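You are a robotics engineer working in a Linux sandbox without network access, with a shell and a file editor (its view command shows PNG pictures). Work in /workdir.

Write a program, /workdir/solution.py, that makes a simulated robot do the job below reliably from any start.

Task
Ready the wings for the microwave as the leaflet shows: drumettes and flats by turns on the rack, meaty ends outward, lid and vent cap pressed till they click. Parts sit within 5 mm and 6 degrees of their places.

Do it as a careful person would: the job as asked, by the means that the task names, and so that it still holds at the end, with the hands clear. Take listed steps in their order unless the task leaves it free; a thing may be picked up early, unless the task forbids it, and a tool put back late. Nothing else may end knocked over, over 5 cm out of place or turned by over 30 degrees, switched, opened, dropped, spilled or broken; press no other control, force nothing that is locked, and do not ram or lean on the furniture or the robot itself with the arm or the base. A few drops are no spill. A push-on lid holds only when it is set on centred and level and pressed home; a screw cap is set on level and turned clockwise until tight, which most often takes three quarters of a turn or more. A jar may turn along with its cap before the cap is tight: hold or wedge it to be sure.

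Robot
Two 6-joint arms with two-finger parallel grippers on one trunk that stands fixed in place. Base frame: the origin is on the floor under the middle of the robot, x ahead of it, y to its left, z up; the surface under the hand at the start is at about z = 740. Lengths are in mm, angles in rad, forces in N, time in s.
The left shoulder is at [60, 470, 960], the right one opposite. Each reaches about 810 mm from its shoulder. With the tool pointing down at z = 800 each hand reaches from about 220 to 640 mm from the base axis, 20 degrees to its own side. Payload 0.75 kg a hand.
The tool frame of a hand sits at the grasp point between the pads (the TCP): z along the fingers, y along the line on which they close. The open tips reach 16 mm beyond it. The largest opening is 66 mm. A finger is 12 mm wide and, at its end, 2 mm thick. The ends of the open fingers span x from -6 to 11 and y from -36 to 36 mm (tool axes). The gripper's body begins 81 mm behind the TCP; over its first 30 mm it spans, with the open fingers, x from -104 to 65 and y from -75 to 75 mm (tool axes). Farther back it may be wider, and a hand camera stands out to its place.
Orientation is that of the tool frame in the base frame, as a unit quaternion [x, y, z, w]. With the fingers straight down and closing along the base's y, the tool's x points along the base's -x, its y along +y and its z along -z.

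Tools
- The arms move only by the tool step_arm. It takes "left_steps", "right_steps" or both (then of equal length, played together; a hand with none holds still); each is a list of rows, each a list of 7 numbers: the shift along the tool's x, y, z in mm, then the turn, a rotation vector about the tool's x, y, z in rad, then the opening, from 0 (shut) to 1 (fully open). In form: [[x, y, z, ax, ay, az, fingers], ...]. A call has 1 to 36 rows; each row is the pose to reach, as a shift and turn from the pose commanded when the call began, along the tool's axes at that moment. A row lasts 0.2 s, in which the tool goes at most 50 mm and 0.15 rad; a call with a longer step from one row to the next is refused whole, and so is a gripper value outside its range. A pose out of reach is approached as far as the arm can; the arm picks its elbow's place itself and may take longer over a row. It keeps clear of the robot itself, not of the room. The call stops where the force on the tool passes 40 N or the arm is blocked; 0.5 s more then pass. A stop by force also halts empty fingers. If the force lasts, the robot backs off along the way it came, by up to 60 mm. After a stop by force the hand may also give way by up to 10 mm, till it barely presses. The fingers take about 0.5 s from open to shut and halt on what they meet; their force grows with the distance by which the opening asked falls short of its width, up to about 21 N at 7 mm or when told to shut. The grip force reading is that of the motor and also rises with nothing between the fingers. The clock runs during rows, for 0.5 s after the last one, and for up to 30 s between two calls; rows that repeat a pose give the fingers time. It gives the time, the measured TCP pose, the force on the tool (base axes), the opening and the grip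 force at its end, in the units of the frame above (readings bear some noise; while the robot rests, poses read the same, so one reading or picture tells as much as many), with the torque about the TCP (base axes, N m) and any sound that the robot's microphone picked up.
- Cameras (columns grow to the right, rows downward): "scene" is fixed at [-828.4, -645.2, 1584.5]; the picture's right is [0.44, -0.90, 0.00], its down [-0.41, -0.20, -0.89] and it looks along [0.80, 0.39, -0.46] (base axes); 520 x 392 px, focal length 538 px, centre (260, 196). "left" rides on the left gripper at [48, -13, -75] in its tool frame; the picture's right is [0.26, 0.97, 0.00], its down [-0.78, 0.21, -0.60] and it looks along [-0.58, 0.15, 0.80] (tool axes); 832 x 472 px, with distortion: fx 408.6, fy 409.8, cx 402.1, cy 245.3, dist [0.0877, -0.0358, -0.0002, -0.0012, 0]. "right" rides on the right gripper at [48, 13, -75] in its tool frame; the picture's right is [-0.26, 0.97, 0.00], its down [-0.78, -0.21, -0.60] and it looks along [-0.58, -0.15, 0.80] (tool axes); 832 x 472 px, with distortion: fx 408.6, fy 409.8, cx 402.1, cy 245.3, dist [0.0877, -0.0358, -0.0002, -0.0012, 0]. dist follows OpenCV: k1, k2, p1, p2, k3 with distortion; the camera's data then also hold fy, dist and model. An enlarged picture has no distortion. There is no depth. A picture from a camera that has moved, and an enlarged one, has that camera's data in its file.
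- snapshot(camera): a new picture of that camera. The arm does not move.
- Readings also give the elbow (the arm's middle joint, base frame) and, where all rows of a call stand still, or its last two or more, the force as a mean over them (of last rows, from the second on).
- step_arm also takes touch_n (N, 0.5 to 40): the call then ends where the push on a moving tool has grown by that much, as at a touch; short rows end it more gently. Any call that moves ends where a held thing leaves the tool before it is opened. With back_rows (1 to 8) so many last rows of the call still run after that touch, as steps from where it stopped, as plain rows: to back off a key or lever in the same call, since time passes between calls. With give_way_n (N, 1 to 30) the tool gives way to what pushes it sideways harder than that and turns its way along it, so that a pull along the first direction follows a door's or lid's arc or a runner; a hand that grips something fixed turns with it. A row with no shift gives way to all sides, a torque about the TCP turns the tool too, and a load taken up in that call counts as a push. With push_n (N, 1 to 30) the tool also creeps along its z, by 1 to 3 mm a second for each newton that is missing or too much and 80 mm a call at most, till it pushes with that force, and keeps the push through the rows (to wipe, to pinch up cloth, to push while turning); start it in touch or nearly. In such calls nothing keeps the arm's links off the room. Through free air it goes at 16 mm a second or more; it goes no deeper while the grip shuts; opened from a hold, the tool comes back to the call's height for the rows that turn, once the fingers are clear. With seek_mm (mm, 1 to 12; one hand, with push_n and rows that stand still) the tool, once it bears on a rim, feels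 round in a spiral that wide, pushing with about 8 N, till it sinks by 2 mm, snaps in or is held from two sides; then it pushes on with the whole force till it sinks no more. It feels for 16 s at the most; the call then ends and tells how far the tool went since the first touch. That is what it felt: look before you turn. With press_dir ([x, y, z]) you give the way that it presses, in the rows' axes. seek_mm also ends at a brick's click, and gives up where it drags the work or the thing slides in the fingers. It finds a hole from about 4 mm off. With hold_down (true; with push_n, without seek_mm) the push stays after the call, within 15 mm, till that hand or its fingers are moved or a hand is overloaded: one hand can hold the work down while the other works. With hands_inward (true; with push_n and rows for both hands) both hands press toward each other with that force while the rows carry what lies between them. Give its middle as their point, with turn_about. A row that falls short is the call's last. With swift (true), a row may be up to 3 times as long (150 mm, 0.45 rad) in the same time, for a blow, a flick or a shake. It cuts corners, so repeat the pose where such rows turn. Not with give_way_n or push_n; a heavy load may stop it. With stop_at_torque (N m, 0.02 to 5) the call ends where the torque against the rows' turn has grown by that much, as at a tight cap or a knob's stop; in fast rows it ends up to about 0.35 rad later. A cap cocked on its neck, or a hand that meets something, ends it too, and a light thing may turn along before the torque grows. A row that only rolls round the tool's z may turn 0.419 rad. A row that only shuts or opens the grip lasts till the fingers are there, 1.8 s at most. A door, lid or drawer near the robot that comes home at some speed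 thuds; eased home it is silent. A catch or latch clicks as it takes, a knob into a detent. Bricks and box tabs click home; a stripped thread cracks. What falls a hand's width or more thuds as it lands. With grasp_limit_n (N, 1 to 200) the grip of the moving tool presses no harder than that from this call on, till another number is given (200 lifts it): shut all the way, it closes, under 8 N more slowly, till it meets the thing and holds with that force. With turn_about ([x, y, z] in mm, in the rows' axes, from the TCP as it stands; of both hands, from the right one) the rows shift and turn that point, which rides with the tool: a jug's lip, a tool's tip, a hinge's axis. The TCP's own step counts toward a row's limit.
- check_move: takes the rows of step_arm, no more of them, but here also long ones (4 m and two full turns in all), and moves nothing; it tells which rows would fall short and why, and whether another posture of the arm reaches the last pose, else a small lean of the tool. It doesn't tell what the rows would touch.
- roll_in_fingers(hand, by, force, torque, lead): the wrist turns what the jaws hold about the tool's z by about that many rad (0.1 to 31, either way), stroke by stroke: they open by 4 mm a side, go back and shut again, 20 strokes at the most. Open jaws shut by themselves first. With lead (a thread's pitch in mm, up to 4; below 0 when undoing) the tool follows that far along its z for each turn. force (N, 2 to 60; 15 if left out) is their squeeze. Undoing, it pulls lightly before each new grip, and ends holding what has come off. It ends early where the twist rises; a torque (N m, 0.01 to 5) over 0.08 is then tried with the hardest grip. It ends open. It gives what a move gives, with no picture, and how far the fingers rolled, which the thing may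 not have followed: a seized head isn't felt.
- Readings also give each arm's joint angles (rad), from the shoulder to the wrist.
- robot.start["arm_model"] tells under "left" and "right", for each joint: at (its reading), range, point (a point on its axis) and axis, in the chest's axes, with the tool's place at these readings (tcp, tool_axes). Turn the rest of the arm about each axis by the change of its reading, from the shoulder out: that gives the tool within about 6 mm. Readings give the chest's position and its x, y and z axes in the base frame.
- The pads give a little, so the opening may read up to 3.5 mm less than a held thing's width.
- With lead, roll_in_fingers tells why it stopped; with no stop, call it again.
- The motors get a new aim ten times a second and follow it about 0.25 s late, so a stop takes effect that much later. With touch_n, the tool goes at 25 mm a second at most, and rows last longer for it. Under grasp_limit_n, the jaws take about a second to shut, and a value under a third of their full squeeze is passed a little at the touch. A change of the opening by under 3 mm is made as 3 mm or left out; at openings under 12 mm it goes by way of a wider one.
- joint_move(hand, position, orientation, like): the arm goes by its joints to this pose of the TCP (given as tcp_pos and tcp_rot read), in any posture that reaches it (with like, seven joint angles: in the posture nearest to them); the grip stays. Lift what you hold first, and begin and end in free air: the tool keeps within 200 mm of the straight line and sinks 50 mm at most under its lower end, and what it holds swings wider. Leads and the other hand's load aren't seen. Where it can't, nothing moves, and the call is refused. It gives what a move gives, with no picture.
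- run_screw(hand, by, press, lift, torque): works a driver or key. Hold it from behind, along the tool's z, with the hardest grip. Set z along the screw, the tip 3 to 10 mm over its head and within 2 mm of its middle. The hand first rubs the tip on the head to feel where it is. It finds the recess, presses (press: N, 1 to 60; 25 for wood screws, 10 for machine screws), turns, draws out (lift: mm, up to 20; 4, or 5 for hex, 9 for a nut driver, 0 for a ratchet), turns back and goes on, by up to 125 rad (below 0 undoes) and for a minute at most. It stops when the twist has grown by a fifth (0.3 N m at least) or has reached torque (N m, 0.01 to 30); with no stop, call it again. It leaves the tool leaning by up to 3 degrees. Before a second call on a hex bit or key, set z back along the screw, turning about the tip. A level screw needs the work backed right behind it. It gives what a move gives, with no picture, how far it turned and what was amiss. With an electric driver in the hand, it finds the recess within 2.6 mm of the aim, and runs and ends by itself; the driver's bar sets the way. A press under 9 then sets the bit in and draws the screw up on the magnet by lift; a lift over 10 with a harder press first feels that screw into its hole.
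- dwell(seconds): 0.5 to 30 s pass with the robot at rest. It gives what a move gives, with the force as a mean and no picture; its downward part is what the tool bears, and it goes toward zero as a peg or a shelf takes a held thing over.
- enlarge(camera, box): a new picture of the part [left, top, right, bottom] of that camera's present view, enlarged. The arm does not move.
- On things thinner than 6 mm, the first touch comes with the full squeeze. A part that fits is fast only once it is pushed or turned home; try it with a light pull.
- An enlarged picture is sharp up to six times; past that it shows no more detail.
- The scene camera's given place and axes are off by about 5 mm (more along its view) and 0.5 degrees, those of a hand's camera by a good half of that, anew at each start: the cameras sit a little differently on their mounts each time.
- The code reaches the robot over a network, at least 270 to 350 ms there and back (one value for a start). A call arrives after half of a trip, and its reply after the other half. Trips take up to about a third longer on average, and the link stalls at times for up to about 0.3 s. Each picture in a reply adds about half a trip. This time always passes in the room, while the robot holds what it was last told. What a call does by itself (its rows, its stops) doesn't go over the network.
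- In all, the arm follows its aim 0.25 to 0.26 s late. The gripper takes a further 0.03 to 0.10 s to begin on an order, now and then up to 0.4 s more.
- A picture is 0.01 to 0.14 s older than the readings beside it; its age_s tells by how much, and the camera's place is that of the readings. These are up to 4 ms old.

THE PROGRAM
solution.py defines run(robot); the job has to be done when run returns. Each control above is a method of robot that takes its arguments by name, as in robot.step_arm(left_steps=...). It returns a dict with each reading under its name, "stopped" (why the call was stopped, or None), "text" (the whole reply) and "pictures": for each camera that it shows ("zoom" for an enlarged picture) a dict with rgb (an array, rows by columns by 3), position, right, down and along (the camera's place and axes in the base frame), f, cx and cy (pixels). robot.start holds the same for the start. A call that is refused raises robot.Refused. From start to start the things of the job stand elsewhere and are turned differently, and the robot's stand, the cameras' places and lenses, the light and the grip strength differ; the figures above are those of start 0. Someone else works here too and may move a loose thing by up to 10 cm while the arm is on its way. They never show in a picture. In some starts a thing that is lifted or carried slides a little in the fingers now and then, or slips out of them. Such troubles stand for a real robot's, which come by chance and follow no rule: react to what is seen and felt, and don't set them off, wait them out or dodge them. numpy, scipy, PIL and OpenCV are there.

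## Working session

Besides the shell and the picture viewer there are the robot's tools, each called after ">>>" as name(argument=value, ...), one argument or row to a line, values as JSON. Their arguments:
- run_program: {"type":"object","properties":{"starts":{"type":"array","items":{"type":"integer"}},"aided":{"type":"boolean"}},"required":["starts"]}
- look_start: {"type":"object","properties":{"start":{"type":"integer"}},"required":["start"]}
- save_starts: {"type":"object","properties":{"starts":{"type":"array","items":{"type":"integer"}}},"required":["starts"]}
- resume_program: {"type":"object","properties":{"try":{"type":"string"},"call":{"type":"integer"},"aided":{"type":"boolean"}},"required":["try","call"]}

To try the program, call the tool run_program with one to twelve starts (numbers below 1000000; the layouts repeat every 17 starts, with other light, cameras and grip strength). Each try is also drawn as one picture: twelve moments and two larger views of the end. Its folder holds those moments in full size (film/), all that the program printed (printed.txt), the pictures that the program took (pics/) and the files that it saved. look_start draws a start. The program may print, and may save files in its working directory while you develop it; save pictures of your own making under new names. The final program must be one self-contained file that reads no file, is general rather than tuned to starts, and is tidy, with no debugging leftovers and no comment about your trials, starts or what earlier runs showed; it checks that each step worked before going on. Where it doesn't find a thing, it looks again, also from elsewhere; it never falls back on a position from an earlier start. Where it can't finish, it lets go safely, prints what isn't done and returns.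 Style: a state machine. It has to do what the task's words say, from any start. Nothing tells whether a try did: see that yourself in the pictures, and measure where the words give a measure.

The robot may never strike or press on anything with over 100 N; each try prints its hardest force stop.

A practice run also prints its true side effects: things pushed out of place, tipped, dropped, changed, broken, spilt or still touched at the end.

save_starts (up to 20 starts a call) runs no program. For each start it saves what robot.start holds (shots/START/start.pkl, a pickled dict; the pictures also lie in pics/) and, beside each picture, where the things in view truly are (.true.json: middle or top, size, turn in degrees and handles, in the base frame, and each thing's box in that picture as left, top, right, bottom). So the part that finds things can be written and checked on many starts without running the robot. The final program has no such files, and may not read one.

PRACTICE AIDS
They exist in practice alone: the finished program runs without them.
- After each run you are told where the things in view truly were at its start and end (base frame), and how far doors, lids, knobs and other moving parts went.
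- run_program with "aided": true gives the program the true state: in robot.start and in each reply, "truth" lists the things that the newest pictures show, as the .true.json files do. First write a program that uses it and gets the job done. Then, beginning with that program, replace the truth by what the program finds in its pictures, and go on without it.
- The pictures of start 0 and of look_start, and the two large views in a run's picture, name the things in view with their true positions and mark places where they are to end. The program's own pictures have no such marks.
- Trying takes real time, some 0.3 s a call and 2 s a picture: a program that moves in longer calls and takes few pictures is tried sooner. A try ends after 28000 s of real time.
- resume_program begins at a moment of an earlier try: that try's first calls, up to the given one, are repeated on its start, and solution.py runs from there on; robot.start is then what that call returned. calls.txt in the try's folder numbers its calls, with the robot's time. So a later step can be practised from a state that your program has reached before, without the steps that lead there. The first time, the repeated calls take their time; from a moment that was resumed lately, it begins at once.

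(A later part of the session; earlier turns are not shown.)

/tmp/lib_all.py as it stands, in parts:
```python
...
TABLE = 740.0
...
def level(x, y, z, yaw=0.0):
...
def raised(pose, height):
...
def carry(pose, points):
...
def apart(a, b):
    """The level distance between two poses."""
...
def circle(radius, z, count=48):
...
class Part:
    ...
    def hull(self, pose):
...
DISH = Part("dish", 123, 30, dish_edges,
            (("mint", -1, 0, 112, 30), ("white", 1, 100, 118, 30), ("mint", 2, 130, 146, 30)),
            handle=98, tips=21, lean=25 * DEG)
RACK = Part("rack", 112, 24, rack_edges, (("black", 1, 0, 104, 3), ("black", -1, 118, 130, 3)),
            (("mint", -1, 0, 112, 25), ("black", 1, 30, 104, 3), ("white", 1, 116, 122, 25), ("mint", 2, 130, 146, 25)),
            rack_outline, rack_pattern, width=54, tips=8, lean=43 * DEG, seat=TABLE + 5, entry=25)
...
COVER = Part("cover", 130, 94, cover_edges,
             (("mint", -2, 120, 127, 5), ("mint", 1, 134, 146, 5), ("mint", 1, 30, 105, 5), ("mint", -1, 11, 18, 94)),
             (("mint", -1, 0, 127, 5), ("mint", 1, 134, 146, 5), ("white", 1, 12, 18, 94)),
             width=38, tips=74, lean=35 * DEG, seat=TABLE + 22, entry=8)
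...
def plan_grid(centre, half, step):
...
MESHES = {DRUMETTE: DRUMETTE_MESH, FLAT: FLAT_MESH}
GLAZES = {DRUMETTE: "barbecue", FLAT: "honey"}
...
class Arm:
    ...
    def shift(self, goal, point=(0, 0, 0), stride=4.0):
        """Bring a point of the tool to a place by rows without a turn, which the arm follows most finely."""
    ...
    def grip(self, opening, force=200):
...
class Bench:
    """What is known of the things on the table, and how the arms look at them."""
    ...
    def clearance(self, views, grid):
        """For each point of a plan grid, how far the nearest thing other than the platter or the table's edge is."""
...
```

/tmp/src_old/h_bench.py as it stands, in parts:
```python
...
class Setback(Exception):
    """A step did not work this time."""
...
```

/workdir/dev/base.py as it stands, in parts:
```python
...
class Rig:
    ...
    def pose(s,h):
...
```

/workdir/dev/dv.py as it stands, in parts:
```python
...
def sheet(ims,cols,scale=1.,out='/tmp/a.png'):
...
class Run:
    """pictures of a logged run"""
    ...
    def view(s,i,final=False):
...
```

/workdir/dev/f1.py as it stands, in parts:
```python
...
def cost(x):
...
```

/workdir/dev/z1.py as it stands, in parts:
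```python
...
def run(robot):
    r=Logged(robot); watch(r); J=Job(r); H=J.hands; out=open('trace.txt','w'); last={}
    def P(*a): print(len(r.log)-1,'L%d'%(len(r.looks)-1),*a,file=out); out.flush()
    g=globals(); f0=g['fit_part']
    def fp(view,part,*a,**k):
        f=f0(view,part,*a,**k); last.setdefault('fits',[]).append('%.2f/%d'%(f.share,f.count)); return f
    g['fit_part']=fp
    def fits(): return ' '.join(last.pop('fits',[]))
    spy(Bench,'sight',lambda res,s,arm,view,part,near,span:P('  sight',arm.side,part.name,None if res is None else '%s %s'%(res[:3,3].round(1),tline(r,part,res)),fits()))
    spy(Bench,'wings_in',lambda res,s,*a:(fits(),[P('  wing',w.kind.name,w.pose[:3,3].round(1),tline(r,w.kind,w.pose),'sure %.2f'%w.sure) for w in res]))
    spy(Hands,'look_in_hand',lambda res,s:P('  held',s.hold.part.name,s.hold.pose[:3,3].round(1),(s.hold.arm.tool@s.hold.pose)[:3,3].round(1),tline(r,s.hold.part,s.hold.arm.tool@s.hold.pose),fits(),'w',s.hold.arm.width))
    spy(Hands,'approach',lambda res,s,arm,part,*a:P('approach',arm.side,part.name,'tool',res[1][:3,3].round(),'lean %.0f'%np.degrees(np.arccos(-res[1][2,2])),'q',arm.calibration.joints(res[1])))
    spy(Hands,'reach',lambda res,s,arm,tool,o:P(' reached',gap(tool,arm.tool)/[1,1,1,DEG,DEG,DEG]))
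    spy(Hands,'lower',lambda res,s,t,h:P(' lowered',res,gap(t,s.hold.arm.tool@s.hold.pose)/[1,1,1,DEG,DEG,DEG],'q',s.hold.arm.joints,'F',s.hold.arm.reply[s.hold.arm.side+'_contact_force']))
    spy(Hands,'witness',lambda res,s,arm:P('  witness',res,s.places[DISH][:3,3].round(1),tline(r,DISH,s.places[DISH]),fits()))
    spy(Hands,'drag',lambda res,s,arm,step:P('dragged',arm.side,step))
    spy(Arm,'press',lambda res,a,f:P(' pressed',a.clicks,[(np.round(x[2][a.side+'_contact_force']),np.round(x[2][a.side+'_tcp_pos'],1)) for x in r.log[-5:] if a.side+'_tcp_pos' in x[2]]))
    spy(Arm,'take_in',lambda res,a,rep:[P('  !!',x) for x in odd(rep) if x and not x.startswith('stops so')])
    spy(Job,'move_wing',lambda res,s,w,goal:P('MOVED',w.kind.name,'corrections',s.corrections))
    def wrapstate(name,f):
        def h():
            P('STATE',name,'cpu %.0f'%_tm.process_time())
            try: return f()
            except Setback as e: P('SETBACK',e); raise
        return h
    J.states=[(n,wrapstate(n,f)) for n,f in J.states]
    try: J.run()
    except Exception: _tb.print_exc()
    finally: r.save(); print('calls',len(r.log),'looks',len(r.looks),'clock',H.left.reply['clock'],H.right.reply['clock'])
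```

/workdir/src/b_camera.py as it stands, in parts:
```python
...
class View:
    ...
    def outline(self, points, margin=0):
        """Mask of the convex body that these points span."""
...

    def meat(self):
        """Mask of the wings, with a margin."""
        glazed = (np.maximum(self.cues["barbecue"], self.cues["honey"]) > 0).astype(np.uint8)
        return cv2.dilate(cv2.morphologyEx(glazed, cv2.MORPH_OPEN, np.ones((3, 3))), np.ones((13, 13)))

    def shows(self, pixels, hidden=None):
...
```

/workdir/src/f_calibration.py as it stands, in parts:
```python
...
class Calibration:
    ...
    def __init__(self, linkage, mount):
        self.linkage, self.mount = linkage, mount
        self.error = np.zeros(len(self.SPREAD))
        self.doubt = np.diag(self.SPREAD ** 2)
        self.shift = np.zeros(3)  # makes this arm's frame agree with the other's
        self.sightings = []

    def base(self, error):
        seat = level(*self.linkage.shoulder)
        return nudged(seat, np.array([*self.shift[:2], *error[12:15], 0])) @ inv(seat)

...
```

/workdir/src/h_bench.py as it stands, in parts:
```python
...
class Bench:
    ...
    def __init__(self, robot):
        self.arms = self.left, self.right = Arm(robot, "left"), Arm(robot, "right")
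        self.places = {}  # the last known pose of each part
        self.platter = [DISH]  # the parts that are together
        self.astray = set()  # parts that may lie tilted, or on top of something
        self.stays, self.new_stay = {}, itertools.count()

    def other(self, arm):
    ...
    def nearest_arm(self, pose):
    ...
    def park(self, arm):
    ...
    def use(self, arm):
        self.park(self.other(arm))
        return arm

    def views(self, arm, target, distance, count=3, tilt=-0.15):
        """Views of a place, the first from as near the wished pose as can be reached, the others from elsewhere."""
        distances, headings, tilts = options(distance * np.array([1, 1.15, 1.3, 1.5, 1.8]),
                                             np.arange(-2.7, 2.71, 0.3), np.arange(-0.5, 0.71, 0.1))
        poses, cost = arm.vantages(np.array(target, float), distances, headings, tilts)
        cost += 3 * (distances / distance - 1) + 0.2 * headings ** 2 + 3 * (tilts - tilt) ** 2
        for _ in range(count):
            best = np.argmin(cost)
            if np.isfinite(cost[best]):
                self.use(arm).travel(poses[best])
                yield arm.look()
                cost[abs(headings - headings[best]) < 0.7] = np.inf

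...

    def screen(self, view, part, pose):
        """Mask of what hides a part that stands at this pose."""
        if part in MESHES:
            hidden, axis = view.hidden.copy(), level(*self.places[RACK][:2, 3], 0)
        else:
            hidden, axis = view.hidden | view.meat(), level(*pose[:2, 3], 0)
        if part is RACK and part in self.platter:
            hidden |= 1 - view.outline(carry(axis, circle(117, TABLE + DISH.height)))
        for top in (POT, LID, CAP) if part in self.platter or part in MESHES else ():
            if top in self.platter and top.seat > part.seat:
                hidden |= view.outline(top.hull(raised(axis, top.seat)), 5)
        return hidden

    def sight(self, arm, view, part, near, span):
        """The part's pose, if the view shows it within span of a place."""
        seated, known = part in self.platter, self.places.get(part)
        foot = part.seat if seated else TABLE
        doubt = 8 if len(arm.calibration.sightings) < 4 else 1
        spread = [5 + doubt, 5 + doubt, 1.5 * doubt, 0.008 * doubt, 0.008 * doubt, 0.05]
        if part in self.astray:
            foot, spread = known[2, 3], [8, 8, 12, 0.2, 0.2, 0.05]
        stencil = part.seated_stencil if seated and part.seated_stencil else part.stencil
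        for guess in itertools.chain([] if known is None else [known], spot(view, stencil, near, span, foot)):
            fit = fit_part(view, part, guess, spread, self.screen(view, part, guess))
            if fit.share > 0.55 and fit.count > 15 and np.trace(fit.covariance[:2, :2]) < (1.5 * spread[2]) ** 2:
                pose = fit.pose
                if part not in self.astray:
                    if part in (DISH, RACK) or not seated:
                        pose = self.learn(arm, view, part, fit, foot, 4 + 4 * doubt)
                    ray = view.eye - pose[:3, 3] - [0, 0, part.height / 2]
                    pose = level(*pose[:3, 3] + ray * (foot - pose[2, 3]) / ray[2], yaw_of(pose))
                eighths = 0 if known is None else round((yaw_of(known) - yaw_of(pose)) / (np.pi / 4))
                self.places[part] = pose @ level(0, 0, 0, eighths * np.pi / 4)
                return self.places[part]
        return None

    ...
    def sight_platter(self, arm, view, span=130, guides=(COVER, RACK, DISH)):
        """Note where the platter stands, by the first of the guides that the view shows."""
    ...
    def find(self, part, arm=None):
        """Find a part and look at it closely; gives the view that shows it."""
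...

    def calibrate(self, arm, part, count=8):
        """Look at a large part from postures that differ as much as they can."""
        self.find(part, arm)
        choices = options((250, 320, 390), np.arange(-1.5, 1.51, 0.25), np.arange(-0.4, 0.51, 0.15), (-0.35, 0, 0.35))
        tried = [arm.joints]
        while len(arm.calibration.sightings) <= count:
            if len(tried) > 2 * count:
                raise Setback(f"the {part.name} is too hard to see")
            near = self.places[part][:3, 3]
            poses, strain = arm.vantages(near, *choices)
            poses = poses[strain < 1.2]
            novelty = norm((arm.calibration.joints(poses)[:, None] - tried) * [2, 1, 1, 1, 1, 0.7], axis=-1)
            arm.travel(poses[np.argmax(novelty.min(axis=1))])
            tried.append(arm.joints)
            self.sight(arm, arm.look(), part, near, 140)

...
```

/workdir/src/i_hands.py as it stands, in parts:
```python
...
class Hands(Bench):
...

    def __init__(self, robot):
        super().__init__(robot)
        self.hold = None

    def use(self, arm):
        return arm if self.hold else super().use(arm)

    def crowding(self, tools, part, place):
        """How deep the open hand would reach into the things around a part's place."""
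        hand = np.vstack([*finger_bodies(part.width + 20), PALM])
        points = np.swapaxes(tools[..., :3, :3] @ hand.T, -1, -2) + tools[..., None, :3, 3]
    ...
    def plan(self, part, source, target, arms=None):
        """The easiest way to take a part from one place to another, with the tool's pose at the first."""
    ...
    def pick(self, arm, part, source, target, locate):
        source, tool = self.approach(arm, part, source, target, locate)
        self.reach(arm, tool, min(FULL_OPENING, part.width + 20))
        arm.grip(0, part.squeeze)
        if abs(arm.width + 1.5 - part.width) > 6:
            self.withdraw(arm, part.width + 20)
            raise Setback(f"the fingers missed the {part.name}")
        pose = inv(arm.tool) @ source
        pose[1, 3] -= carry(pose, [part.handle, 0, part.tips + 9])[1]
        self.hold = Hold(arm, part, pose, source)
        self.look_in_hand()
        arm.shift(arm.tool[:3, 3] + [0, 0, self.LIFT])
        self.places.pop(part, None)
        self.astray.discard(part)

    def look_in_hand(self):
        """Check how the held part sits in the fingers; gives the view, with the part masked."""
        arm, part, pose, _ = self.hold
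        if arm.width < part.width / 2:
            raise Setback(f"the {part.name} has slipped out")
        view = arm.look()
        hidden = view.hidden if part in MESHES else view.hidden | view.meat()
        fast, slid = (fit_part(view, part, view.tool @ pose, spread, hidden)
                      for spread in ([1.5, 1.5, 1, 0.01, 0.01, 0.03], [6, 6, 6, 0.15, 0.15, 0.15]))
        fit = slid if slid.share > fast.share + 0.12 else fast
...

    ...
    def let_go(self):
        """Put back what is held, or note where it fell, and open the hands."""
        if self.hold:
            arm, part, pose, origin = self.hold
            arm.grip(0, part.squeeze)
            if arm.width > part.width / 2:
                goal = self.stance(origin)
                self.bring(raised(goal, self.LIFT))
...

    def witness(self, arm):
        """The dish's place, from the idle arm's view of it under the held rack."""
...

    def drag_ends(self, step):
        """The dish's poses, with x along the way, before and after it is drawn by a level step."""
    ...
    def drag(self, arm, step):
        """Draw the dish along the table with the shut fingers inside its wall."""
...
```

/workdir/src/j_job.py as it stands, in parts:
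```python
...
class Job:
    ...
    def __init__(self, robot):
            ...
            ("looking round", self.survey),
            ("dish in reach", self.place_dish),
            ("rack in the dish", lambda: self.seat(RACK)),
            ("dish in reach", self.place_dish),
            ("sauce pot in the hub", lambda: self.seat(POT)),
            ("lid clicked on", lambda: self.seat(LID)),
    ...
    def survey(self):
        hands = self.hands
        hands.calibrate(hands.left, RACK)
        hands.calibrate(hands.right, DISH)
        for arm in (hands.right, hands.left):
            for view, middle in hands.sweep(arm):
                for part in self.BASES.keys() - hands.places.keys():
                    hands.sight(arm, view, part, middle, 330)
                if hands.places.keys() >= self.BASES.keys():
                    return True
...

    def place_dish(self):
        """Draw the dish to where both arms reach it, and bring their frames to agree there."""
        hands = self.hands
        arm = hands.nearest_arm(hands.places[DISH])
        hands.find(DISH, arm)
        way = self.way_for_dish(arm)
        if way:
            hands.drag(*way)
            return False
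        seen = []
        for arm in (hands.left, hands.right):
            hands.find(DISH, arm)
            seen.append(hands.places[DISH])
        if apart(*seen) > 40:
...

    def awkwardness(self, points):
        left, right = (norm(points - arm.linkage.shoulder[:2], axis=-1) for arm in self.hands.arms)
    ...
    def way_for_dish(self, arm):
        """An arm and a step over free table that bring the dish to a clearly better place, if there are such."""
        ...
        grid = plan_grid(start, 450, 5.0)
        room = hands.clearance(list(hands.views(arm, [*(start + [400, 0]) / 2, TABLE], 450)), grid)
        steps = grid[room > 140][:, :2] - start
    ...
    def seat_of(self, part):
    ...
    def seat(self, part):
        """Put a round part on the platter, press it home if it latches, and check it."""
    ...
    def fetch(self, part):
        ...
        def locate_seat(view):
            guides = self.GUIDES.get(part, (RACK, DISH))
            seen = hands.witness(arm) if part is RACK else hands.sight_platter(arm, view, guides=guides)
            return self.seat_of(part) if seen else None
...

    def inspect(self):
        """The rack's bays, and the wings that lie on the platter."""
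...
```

View /tmp/a.png

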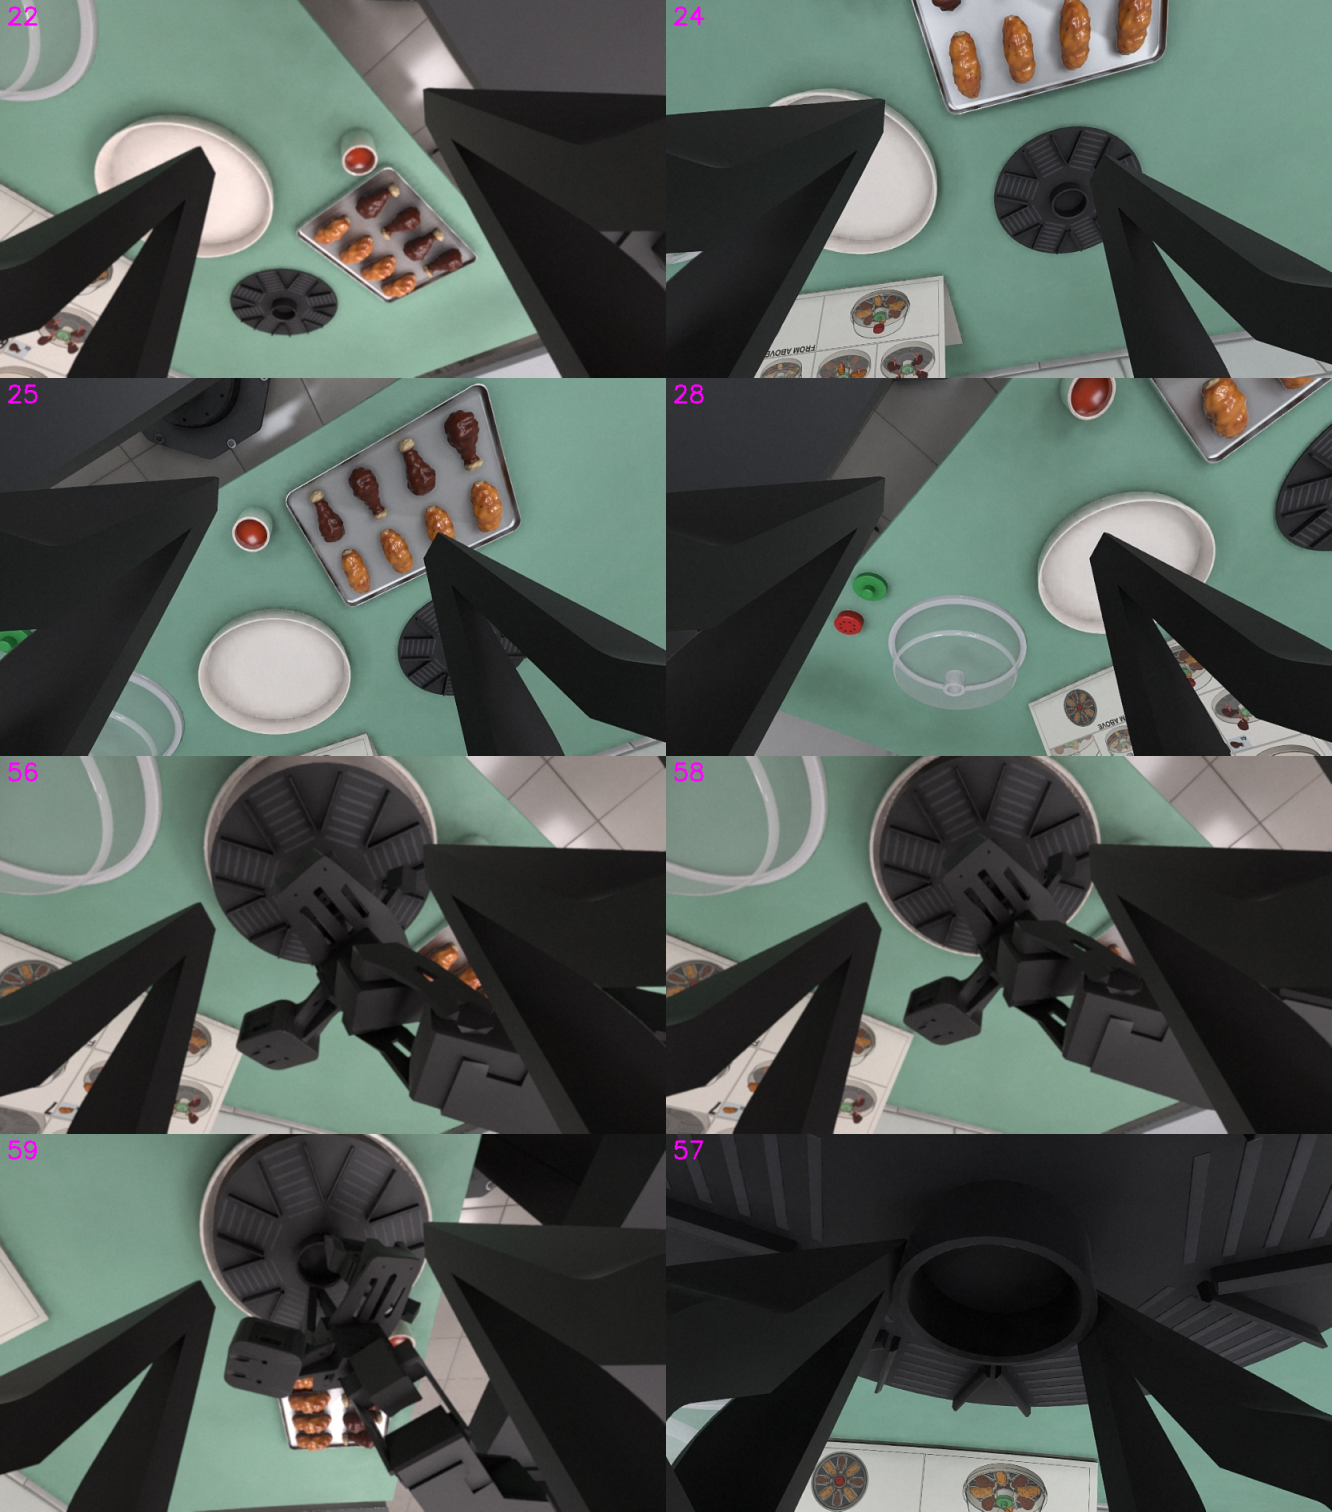

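```bash
cd /workdir; cat > /tmp/t.py <<'E'
exec(open('/workdir/dev/dv.py').read())
R=Run('017'); ims=[]
class B: pass
for idx,d in (((31,32,33),(568,-5)),((36,37,38),(481,-41)),((41,42,43),(445,-41))):
    b=B(); b.places={DISH:level(*d,740),COVER:level(508,-318,740)}; b.platter=[DISH]
    V=[R.view(i) for i in idx]; grid=plan_grid(np.array(d,float),450,5.)
    room=Bench.clearance(b,V,grid)
    im=np.stack([(room>0)*120+(room>140)*120]*3,-1).astype(np.uint8)[::-1,::-1]
    ims+=[v.rgb for v in V]+[cv2.resize(im,(472,472),interpolation=0)]
sheet(ims,4,0.5)
E
python3 /tmp/t.py
```

```text
(no output)
```

View /tmp/a.png

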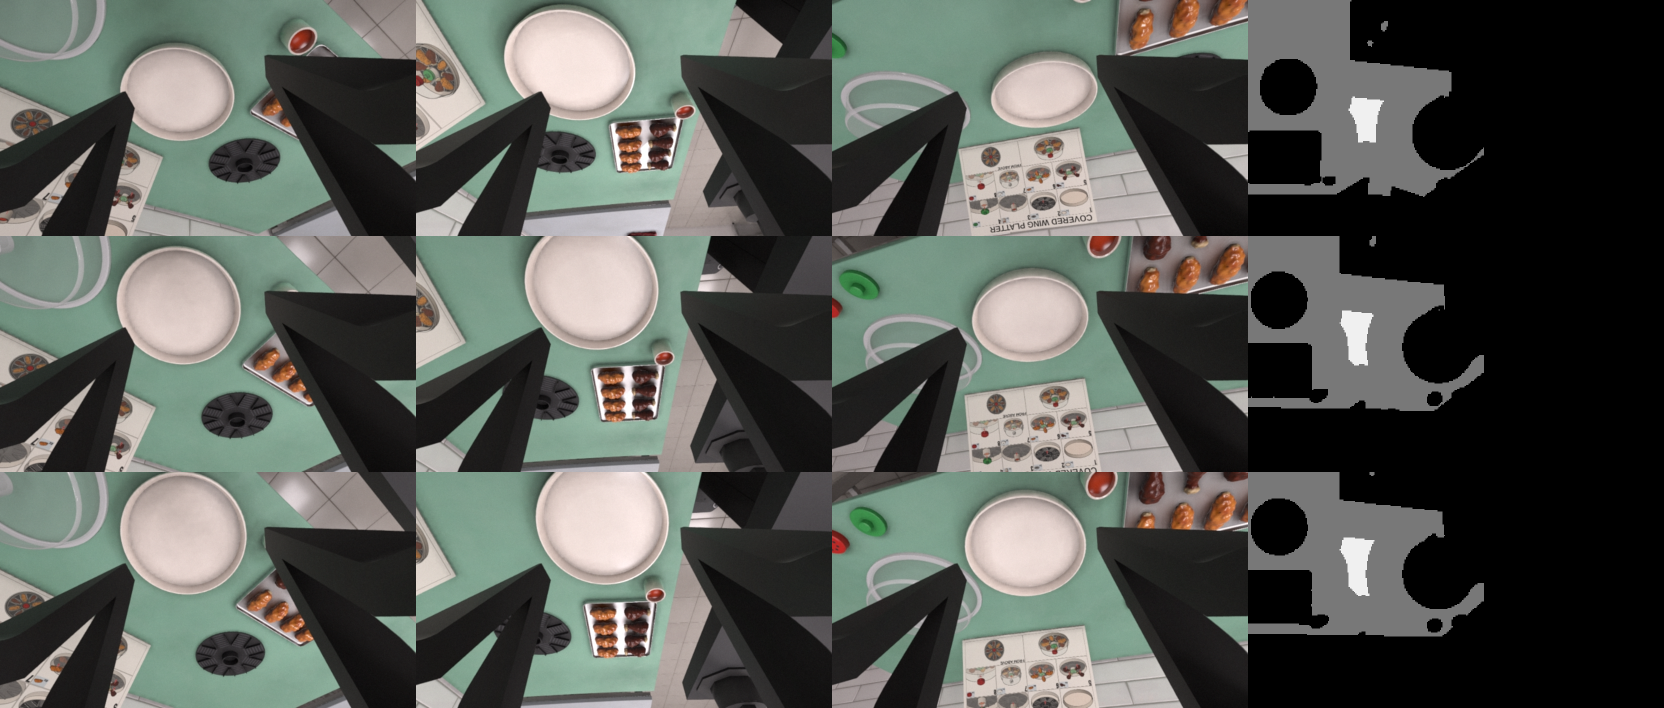

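```bash
cd /workdir; python3 - <<'E'
def sub(p,a,b,n=1):
    s=open(p).read(); assert s.count(a)>=1,(p,a); open(p,'w').write(s.replace(a,b) if n==0 else s.replace(a,b,n))
H='src/h_bench.py'; I='src/i_hands.py'; J='src/j_job.py'
sub('src/b_camera.py','''    def meat(self):
        """Mask of the wings, with a margin."""
        glazed = (np.maximum(self.cues["barbecue"], self.cues["honey"]) > 0).astype(np.uint8)
        return cv2.dilate(cv2.morphologyEx(glazed, cv2.MORPH_OPEN, np.ones((3, 3))), np.ones((13, 13)))
''','''    def patches(self, colours, margin):
        """Mask of what has one of these colours."""
        mask = (np.max([self.cues[colour] for colour in colours], axis=0) > 0).astype(np.uint8)
        return cv2.dilate(cv2.morphologyEx(mask, cv2.MORPH_OPEN, np.ones((3, 3))), np.ones((2 * margin + 1,) * 2))
''')
s=open(H).read(); i=s.index("    def screen("); j=s.index("    def sight(")
s=s[:i]+'''    def screen(self, view, part, pose):
        """Mask of what hides a part that stands at this pose."""
        hidden = view.hidden.copy()
        axis = level(*(self.places[RACK] if part in MESHES else pose)[:2, 3], 0)
        if part in (DISH, RACK, COVER):
            hidden |= view.patches(GLAZES.values(), 6)
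        if part is RACK and part in self.platter:
            hidden |= 1 - view.outline(carry(axis, circle(117, TABLE + DISH.height)))
        for top in (POT, LID, CAP) if part in self.platter or part in MESHES else ():
            if top in self.platter and top.seat > part.seat:
                hidden |= view.outline(top.hull(raised(axis, top.seat)), 5)
        return hidden

'''+s[j:]
open(H,'w').write(s)
sub(H,'''        self.stays, self.new_stay = {}, itertools.count()
''','''        self.hold = None
        self.stays, self.new_stay = {}, itertools.count()
''')
sub(H,'''    def use(self, arm):
        self.park(self.other(arm))
        return arm
''','''    def use(self, arm):
        """The arm, with the other one out of its way unless that holds something."""
        if not self.hold:
            self.park(self.other(arm))
        return arm
''')
sub(H,'''        for _ in range(count):
            best = np.argmin(cost)
''','''        if self.hold:
            cost[(apart(poses, self.hold.arm.tool) < 260) | (abs(headings) > 1.3)] = np.inf
        for _ in range(count):
            best = np.argmin(cost)
''')
sub(H,'''    def calibrate(self''','''    def align(self):
        """Bring the two arms' frames to agree where the dish stands."""
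        seen = []
        for arm in self.arms:
            self.find(DISH, arm)
            seen.append(self.places[DISH])
        if apart(*seen) > 40:
            raise Setback("the dish has moved")
        self.left.calibration.shift += (seen[1] - seen[0])[:2, 3]
        self.stays.clear()

    def calibrate(self''')
sub('src/f_calibration.py',"self.shift = np.zeros(3)","self.shift = np.zeros(2)")
sub('src/f_calibration.py',"*self.shift[:2]","*self.shift")
sub(I,'''    def __init__(self, robot):
        super().__init__(robot)
        self.hold = None

    def use(self, arm):
        return arm if self.hold else super().use(arm)

''','')
sub(I,'''        hidden = view.hidden if part in MESHES else view.hidden | view.meat()
''','''        hidden = view.hidden | view.patches(GLAZES.values(), 6) if part is COVER else view.hidden
''')
s=open(I).read(); i=s.index("    def witness("); j=s.index("    def drag_ends(")
s=s[:i]+'''    def witness(self):
        """Let the idle arm see where the dish stands, as the held rack hides it from the other."""
        watcher = self.other(self.hold.arm)
        for view in self.views(watcher, self.places[DISH][:3, 3], 400, tilt=0.2):
            view.hidden |= view.patches(["black"], 1)
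            if self.sight_platter(watcher, view):
                return True
        return False

'''+s[j:]
open(I,'w').write(s)
sub(I,'''            arm.grip(0, part.squeeze)
            if arm.width > part.width / 2:''','''            self.park(self.other(arm))
            arm.grip(0, part.squeeze)
            if arm.width > part.width / 2:''')
sub(J,"hands.witness(arm)","hands.witness()")
sub(J,'''            ("dish in reach", self.place_dish),
            ("rack in the dish", lambda: self.seat(RACK)),
            ("dish in reach", self.place_dish),
''','''            ("rack in the dish", lambda: self.seat(RACK)),
''')
s=open(J).read(); i=s.index("    def place_dish("); j=s.index("    def awkwardness(")
s=s[:i]+'''    def place_dish(self):
        """Draw the dish to where both arms reach it."""
        hands = self.hands
        for _ in range(3):
            arm = hands.nearest_arm(hands.places[DISH])
            hands.find(DISH, arm)
            way = self.way_for_dish(arm)
            if not way:
                break
            hands.drag(*way)
        return True

'''+s[j:]
open(J,'w').write(s)
sub(J,"[*(start + [400, 0]) / 2, TABLE], 450","[330, start[1] / 2, TABLE], 450")
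sub(J,'''        hands = self.hands
        hands.find(part)
        arm = hands.plan(part, hands.places[part], self.seat_of(part)).arm
        hands.find(DISH, arm)
''','''        hands = self.hands
        if LID not in hands.platter:
            self.place_dish()
        if part is RACK:
            hands.align()
        hands.find(part)
        arm = hands.plan(part, hands.places[part], self.seat_of(part)).arm
''')
sub(J,'''            ("dish in reach", self.place_dish),
            ("drumettes''','''            ("dish in reach of both arms", self.ready_for_wings),
            ("drumettes''')
sub(J,'''    def inspect(self):''','''    def ready_for_wings(self):
        self.place_dish()
        self.hands.align()
        return True

    def inspect(self):''')
sub('dev/z1.py',"lambda res,s,arm:P('  witness'","lambda res,s:P('  witness'")
E
dev/mk.sh z1.py
```

```text
1536 solution.py
```

>>> run_program(
  starts=[0],
  aided=true,
)

```text
start 0: the program ran to its end; ended at 3333 s after 1594 calls; force stops 0; side effects: none; picture: runs/018_start0/film.png
truly, at the start (base frame, mm): round baking dish middle [565.0, 3.0, 755.0], turned -2.0 degrees; crisping rack middle [681.0, 302.0, 752.0], turned -73.0 degrees; barbecue drumette middle [367.0, 396.0, 762.0], turned 4.0 degrees; honey wing flat middle [460.0, 332.0, 760.0], turned -3.0 degrees; barbecue drumette middle [365.0, 204.0, 762.0], turned 178.0 degrees; honey wing flat middle [460.0, 268.0, 760.0], turned 2.0 degrees; barbecue drumette middle [365.0, 332.0, 762.0], turned -177.0 degrees; honey wing flat middle [460.0, 396.0, 760.0], turned -5.0 degrees; barbecue drumette middle [367.0, 268.0, 762.0], turned 5.0 degrees; honey wing flat middle [461.0, 204.0, 760.0], turned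 176.0 degrees; sauce pot middle [330.0, 114.0, 764.0], turned -52.0 degrees; splash cover middle [507.0, -311.0, 787.0], turned -84.0 degrees; sauce pot lid middle [307.0, -293.0, 751.0], turned 78.0 degrees; vent cap middle [322.0, -386.0, 748.0], turned -169.0 degrees; wing pan middle [413.0, 300.0, 747.0], turned -90.0 degrees
truly, at the end (base frame, mm): round baking dish middle [405.0, -17.0, 755.0], turned -4.0 degrees; crisping rack middle [404.0, -20.0, 757.0], turned -81.0 degrees; barbecue drumette middle [415.0, -86.0, 767.0], turned 101.0 degrees; honey wing flat middle [460.0, 332.0, 760.0], turned -3.0 degrees; barbecue drumette middle [395.0, 48.0, 767.0], turned -80.0 degrees; honey wing flat middle [460.0, 268.0, 760.0], turned 2.0 degrees; barbecue drumette middle [333.0, -31.0, 767.0], turned 10.0 degrees; honey wing flat middle [344.0, 27.0, 765.0], turned -30.0 degrees; barbecue drumette middle [475.0, -10.0, 767.0], turned -169.0 degrees; honey wing flat middle [461.0, 204.0, 760.0], turned 176.0 degrees; sauce pot middle [404.0, -19.0, 773.0], turned -59.0 degrees; splash cover middle [507.0, -311.0, 787.0], turned -84.0 degrees; sauce pot lid middle [404.0, -19.0, 802.0], turned 72.0 degrees; wing pan middle [413.0, 300.0, 747.0], turned -90.0 degrees
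sauce pot in the hub: the pot does not sit right
sauce pot in the hub: the pot is no longer where it was
sauce pot in the hub: the pot is no longer where it was
sauce pot in the hub: the pot is no longer where it was
sauce pot in the hub: the pot is not to be seen
drumettes on the rack: the place for the drumette is not to be seen
drumettes on the rack: the place for the drumette is not to be seen
drumettes on the rack: the place for the drumette is not to be seen
flats on the rack: the fingers missed the flat
flats on the rack: the place for the flat is not to be seen
flats on the rack: the place for the flat is not to be seen
flats on the rack: the wings on the rack are not clearly seen
flats on the rack: the place for the flat is not to be seen
flats on the rack: the place for the flat is not to be seen
flats on the rack: the place for the flat is not to be seen
Not done: flats on the rack, cover on the dish, vent cap clicked on
calls 1595 looks 339 clock 3249.0 3332.8
```

```bash
cd /workdir; cut -c1-250 runs/018_start0/trace.txt | sed -n '22,150p'
```

```text
69 L18   sight right cover [ 508.2 -318.   740. ] err [ 1.2 -7.   0. ] yaw -6.0 tilt 0.0/0 0.64/103
69 L18   sight right cap None 0.00/0 0.00/0
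72 L19   sight right lid [ 308.2 -298.5  740. ] err [ 1.2 -5.5  0. ] yaw 12.0 tilt 0.0/0 0.97/63
72 L19   sight right pot None 
72 L19   sight right cap None 0.42/47 0.04/1 0.00/0
75 L20   sight right pot None 
75 L20   sight right cap [ 321.5 -391.7  740. ] err [-0.5 -5.7  0. ] yaw 0.3 tilt 0.0/0 0.63/66
78 L21   sight right pot None 
81 L22   sight right pot None 0.49/42 0.23/20 0.23/20
84 L23   sight right pot None 0.10/7
89 L24   sight left pot None 0.07/6 0.21/18 0.08/7
92 L25   sight left pot [330.9 112.8 740. ] err [ 0.9 -1.2  0. ] yaw 7.0 tilt 0.0/0 0.73/63
92 L25 STATE rack in the dish cpu 10
97 L26   sight right dish [569.2  -5.2 740. ] err [ 4.2 -8.2  0. ] yaw 0.9 tilt 0.0/0 0.99/78
111 L30   sight right dish [569.   -5.2 740. ] err [ 4.  -8.2  0. ] yaw 0.8 tilt 0.0/0 0.95/78
111 L30 approach right dish tool [473. -23. 778.] lean 11 q [0.83 1.21 0.69 0.01 1.06 0.11]
115 L30  reached [ 0.37 -0.25  0.4   0.05  0.12  0.52]
120 L30 dragged right [-155.  -30.]
124 L31   sight right dish [417.7 -34.8 740. ] err [ 4.7 -5.8  0. ] yaw 2.8 tilt 0.0/0 0.94/73
139 L35   sight left dish [414.2 -28.6 740. ] err [1.2 0.4 0. ] yaw 2.8 tilt 0.0/0 0.99/79
144 L36   sight right dish [417.6 -34.9 740. ] err [ 4.6 -5.9  0. ] yaw 2.8 tilt 0.0/0 1.00/79
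149 L37   sight left rack [686.  294.1 740. ] err [ 5.  -7.9  0. ] yaw -0.3 tilt 0.0/0 0.89/508
153 L38   sight left rack [685.7 294.7 740. ] err [ 4.7 -7.3  0. ] yaw -0.2 tilt 0.0/0 0.79/249
153 L38 approach left rack tool [685. 295. 766.] lean 19 q [-0.27  1.28  0.61 -0.    0.93 -0.05]
158 L38  reached [ 0.09 -0.49  0.97  0.17  0.18 -0.01]
160 L39   held rack [ 8.5 -0.6 24.5] [685.2 293.7 740.7] err [ 5.2 -6.3  0.7] yaw -0.2 tilt 0.1/0 0.74/140 0.76/143 w 52.5
165 L40   held rack [ 8.5 -0.6 24.4] [416.6 -36.1 797.4] err [ 4.6 -7.1  1.4] yaw -0.2 tilt 0.4/0 0.69/131 0.69/131 w 52.5
168 L41   sight right dish [416.4 -35.2 740. ] err [ 3.4 -6.2  0. ] yaw 2.8 tilt 0.0/0 0.89/57
168 L41   witness True [416.4 -35.2 740. ] err [ 3.4 -6.2  0. ] yaw 2.8 tilt 0.0/0 
170 L42   held rack [ 8.5 -0.6 24.4] [417.  -34.  777.6] err [ 5.  -6.   0.6] yaw -0.2 tilt 0.1/0 0.73/138 0.76/144 w 52.5
173 L43   sight right dish [416.1 -35.8 740. ] err [ 3.1 -6.8  0. ] yaw 2.8 tilt 0.0/0 0.83/71
173 L43   witness True [416.1 -35.8 740. ] err [ 3.1 -6.8  0. ] yaw 2.8 tilt 0.0/0 
179 L44   held rack [ 8.5 -0.6 24.5] [416.8 -36.2 745.5] err [ 4.8 -6.2  0.5] yaw 0.3 tilt 0.3/0 0.76/144 0.72/136 w 52.5
179 L44  lowered True [ 0.62 -0.43  0.51  0.27 -0.09 16.28] q [-1.03  1.19  0.75  0.27  0.98 -0.93] F [3.4, -6.7, -0.1]
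188 L45   sight right dish [417.7 -35.1 740. ] err [ 4.7 -6.1  0. ] yaw 2.8 tilt 0.0/0 0.99/72
188 L45   sight right rack [416.5 -36.3 745. ] err [ 4.5 -6.3  0. ] yaw -0.2 tilt 0.0/0 0.85/461
188 L45 STATE sauce pot in the hub cpu 16
191 L46   sight right rack [416.4 -36.6 745. ] err [ 4.4 -6.6  0. ] yaw -0.2 tilt 0.0/0 0.87/483
206 L50   sight left pot [334.8 107.1 740. ] err [ 4.8 -6.9  0. ] yaw 7.0 tilt 0.0/0 0.69/59
210 L51   sight left pot [334.2 107.7 740. ] err [ 4.2 -6.3  0. ] yaw 7.0 tilt 0.0/0 0.77/66
210 L51 approach left pot tool [334. 107. 785.] lean 13 q [-0.92  0.68  1.7  -0.01  0.53 -0.05]
217 L51  reached [-0.69  0.94  0.44 -0.05  0.02  0.01]
219 L52   held pot [ 8.9 -0.5 45.2] [334.1 107.4 739.9] err [ 5.1 -6.6 -0.1] yaw 7.0 tilt 0.1/0 0.73/40 0.67/37 w 45.2
224 L53   held pot [ 9.1 -0.5 45.2] [417.  -35.6 791.9] err [ 5.  -6.6 -0.1] yaw 7.3 tilt 0.6/0 0.65/36 0.56/31 w 45.2
224 L53   sight left rack [417.  -36.3 745. ] err [ 5.  -6.3  0. ] yaw 0.3 tilt 0.0/0 0.83/137
226 L54   held pot [ 9.1 -0.7 45.2] [415.6 -35.2 772.7] err [ 4.6 -6.2  0.7] yaw 7.1 tilt 0.3/0 0.64/35 0.58/32 w 45.2
226 L54   sight left rack [416.7 -36.3 745. ] err [ 4.7 -6.3  0. ] yaw 0.3 tilt 0.0/0 0.76/114
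232 L55   held pot [ 9.1 -0.6 45. ] [417.  -35.3 748.9] err [ 5.  -6.3 -0.1] yaw 6.9 tilt 0.2/0 0.82/45 0.75/41 w 45.2
232 L55  lowered True [ 0.35  1.   -0.14 -0.15 -0.06 -0.06] q [-0.96  1.14  0.76  0.01  1.01 -0.09] F [1.0, -2.7, 3.9]
241 L56   sight right rack [416.6 -36.2 745. ] err [ 4.6 -6.2  0. ] yaw -0.2 tilt 0.0/0 0.87/463
241 L56   sight right pot None 0.51/44 0.49/42
244 L57   sight right rack [416.3 -36.2 745. ] err [ 4.3 -6.2  0. ] yaw -0.2 tilt 0.0/0 0.83/444
244 L57   sight right pot None 0.51/44 0.49/42
247 L58   sight right rack [416.  -36.2 745. ] err [ 4.  -6.2  0. ] yaw -0.2 tilt 0.0/0 0.87/466
247 L58   sight right pot None 0.49/42 0.49/42
247 L58 SETBACK the pot does not sit right
247 L58 STATE sauce pot in the hub cpu 21
250 L59   sight right rack [416.2 -36.3 745. ] err [ 4.2 -6.3  0. ] yaw -0.2 tilt 0.0/0 0.90/517
262 L63   sight right pot None 0.52/45 0.53/46
265 L64   sight right pot None 0.52/45 0.52/45
268 L65   sight right pot None 0.44/38 0.49/42
271 L66   sight right pot None 0.49/42 0.47/40
274 L67   sight right pot None 0.00/0
277 L68   sight right pot None 0.00/0
280 L69   sight right pot None 0.52/45 0.52/45 0.35/30 0.26/22
283 L70   sight right pot None 1.00/3 0.20/17
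288 L71   sight left pot [417.6 -34.2 751.3] err [ 5.6 -5.2  2.3] yaw 6.9 tilt 1.0/0 0.81/39
293 L72   sight right pot None 0.51/44 0.51/44
296 L73   sight right pot [416.6 -36.8 750.9] err [ 4.6 -7.8  1.9] yaw 7.0 tilt 0.5/0 0.53/46 0.56/48
300 L74   sight right pot None 0.53/46 0.55/47
300 L74 SETBACK the pot is no longer where it was
300 L74 STATE sauce pot in the hub cpu 25
304 L75   sight right rack [415.9 -36.3 745. ] err [ 3.9 -6.3  0. ] yaw -0.2 tilt 0.0/0 0.87/487
316 L79   sight right pot None 0.52/45 0.52/45
319 L80   sight right pot None 0.52/45 0.49/42
322 L81   sight right pot None 0.51/41 0.49/39
325 L82   sight right pot None 0.53/46 0.53/46
328 L83   sight right pot None 0.00/0
331 L84   sight right pot None 0.00/0
334 L85   sight right pot None 0.51/44 0.51/44 0.28/24 0.37/32
337 L86   sight right pot None 1.00/6 0.21/18
342 L87   sight left pot [418.2 -34.7 750.9] err [ 6.2 -5.7  1.9] yaw 7.0 tilt 1.1/0 0.72/34
347 L88   sight right pot None 0.53/46 0.51/44
350 L89   sight right pot [416.8 -36.9 751.1] err [ 4.8 -7.9  2.1] yaw 7.0 tilt 0.7/0 0.45/39 0.57/49
354 L90   sight right pot None 0.45/39 0.49/42
354 L90 SETBACK the pot is no longer where it was
354 L90 STATE sauce pot in the hub cpu 30
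358 L91   sight right rack [415.8 -36.4 745. ] err [ 3.8 -6.4  0. ] yaw -0.2 tilt 0.0/0 0.89/495
370 L95   sight right pot None 0.53/46 0.53/46
373 L96   sight right pot None 0.50/43 0.50/43
376 L97   sight right pot None 0.49/39 0.49/39
379 L98   sight right pot None 0.52/45 0.52/45
382 L99   sight right pot None 0.00/0
385 L100   sight right pot None 0.00/0
388 L101   sight right pot None 0.50/43 0.50/43 0.35/30 0.30/26
391 L102   sight right pot None 1.00/6 0.22/19
396 L103   sight left pot [417.8 -35.  750.3] err [ 5.8 -6.   1.3] yaw 7.0 tilt 0.8/0 0.77/36
401 L104   sight right pot None 0.53/46 0.53/46
404 L105   sight right pot [416.8 -36.8 751.1] err [ 4.8 -7.8  2.1] yaw 7.0 tilt 0.5/0 0.57/49
408 L106   sight right pot None 0.49/42 0.49/42
408 L106 SETBACK the pot is no longer where it was
408 L106 STATE sauce pot in the hub cpu 34
412 L107   sight right rack [416.1 -36.6 745. ] err [ 4.1 -6.6  0. ] yaw -0.2 tilt 0.0/0 0.88/495
424 L111   sight right pot None 0.51/44 0.51/44
427 L112   sight right pot None 0.51/44 0.51/44
430 L113   sight right pot None 0.47/37 0.47/37
433 L114   sight right pot None 0.53/46 0.53/46
436 L115   sight right pot None 0.00/0
439 L116   sight right pot None 0.00/0
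442 L117   sight right pot None 0.52/45 0.53/46 0.38/33 0.21/18
445 L118   sight right pot None 1.00/8 0.20/17
450 L119   sight left pot [416.6 -35.3 750.1] err [ 4.6 -6.3  1.1] yaw 7.0 tilt 1.0/0 0.64/30
455 L120   sight right pot None 0.51/44 0.50/43
458 L121   sight right pot None 0.53/46 0.51/44
463 L122   sight left pot [417.5 -34.5 750.5] err [ 5.5 -5.5  1.5] yaw 7.0 tilt 0.8/0 0.72/43
468 L123   sight right pot None 0.52/45 0.53/46
471 L124   sight right pot None 0.55/47 0.45/39
476 L125   sight left pot None 0.00/0 0.26/22 0.21/18 0.21/18
479 L126   sight left pot None 0.00/0
482 L127   sight left pot [416.  -35.8 750.3] err [ 4.  -6.8  1.3] yaw 7.0 tilt 0.7/0 0.69/59
487 L128   sight right pot None 0.55/47 0.55/47
490 L129   sight right pot None 0.51/44 0.51/44
495 L130   sight left pot [415.6 -36.2 748. ] err [ 3.6 -7.2 -1. ] yaw 7.0 tilt 2.6/0 0.78/59
500 L131   sight right pot None 0.52/45 0.52/45
503 L132   sight right pot None 0.41/35 0.43/37
503 L132 SETBACK the pot is not to be seen
503 L132 STATE sauce pot in the hub cpu 41
506 L133   sight right rack [416.1 -36.5 745. ] err [ 4.1 -6.5  0. ] yaw -0.1 tilt 0.0/0 0.87/489
518 L137   sight right pot None 0.55/47 0.48/41
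```

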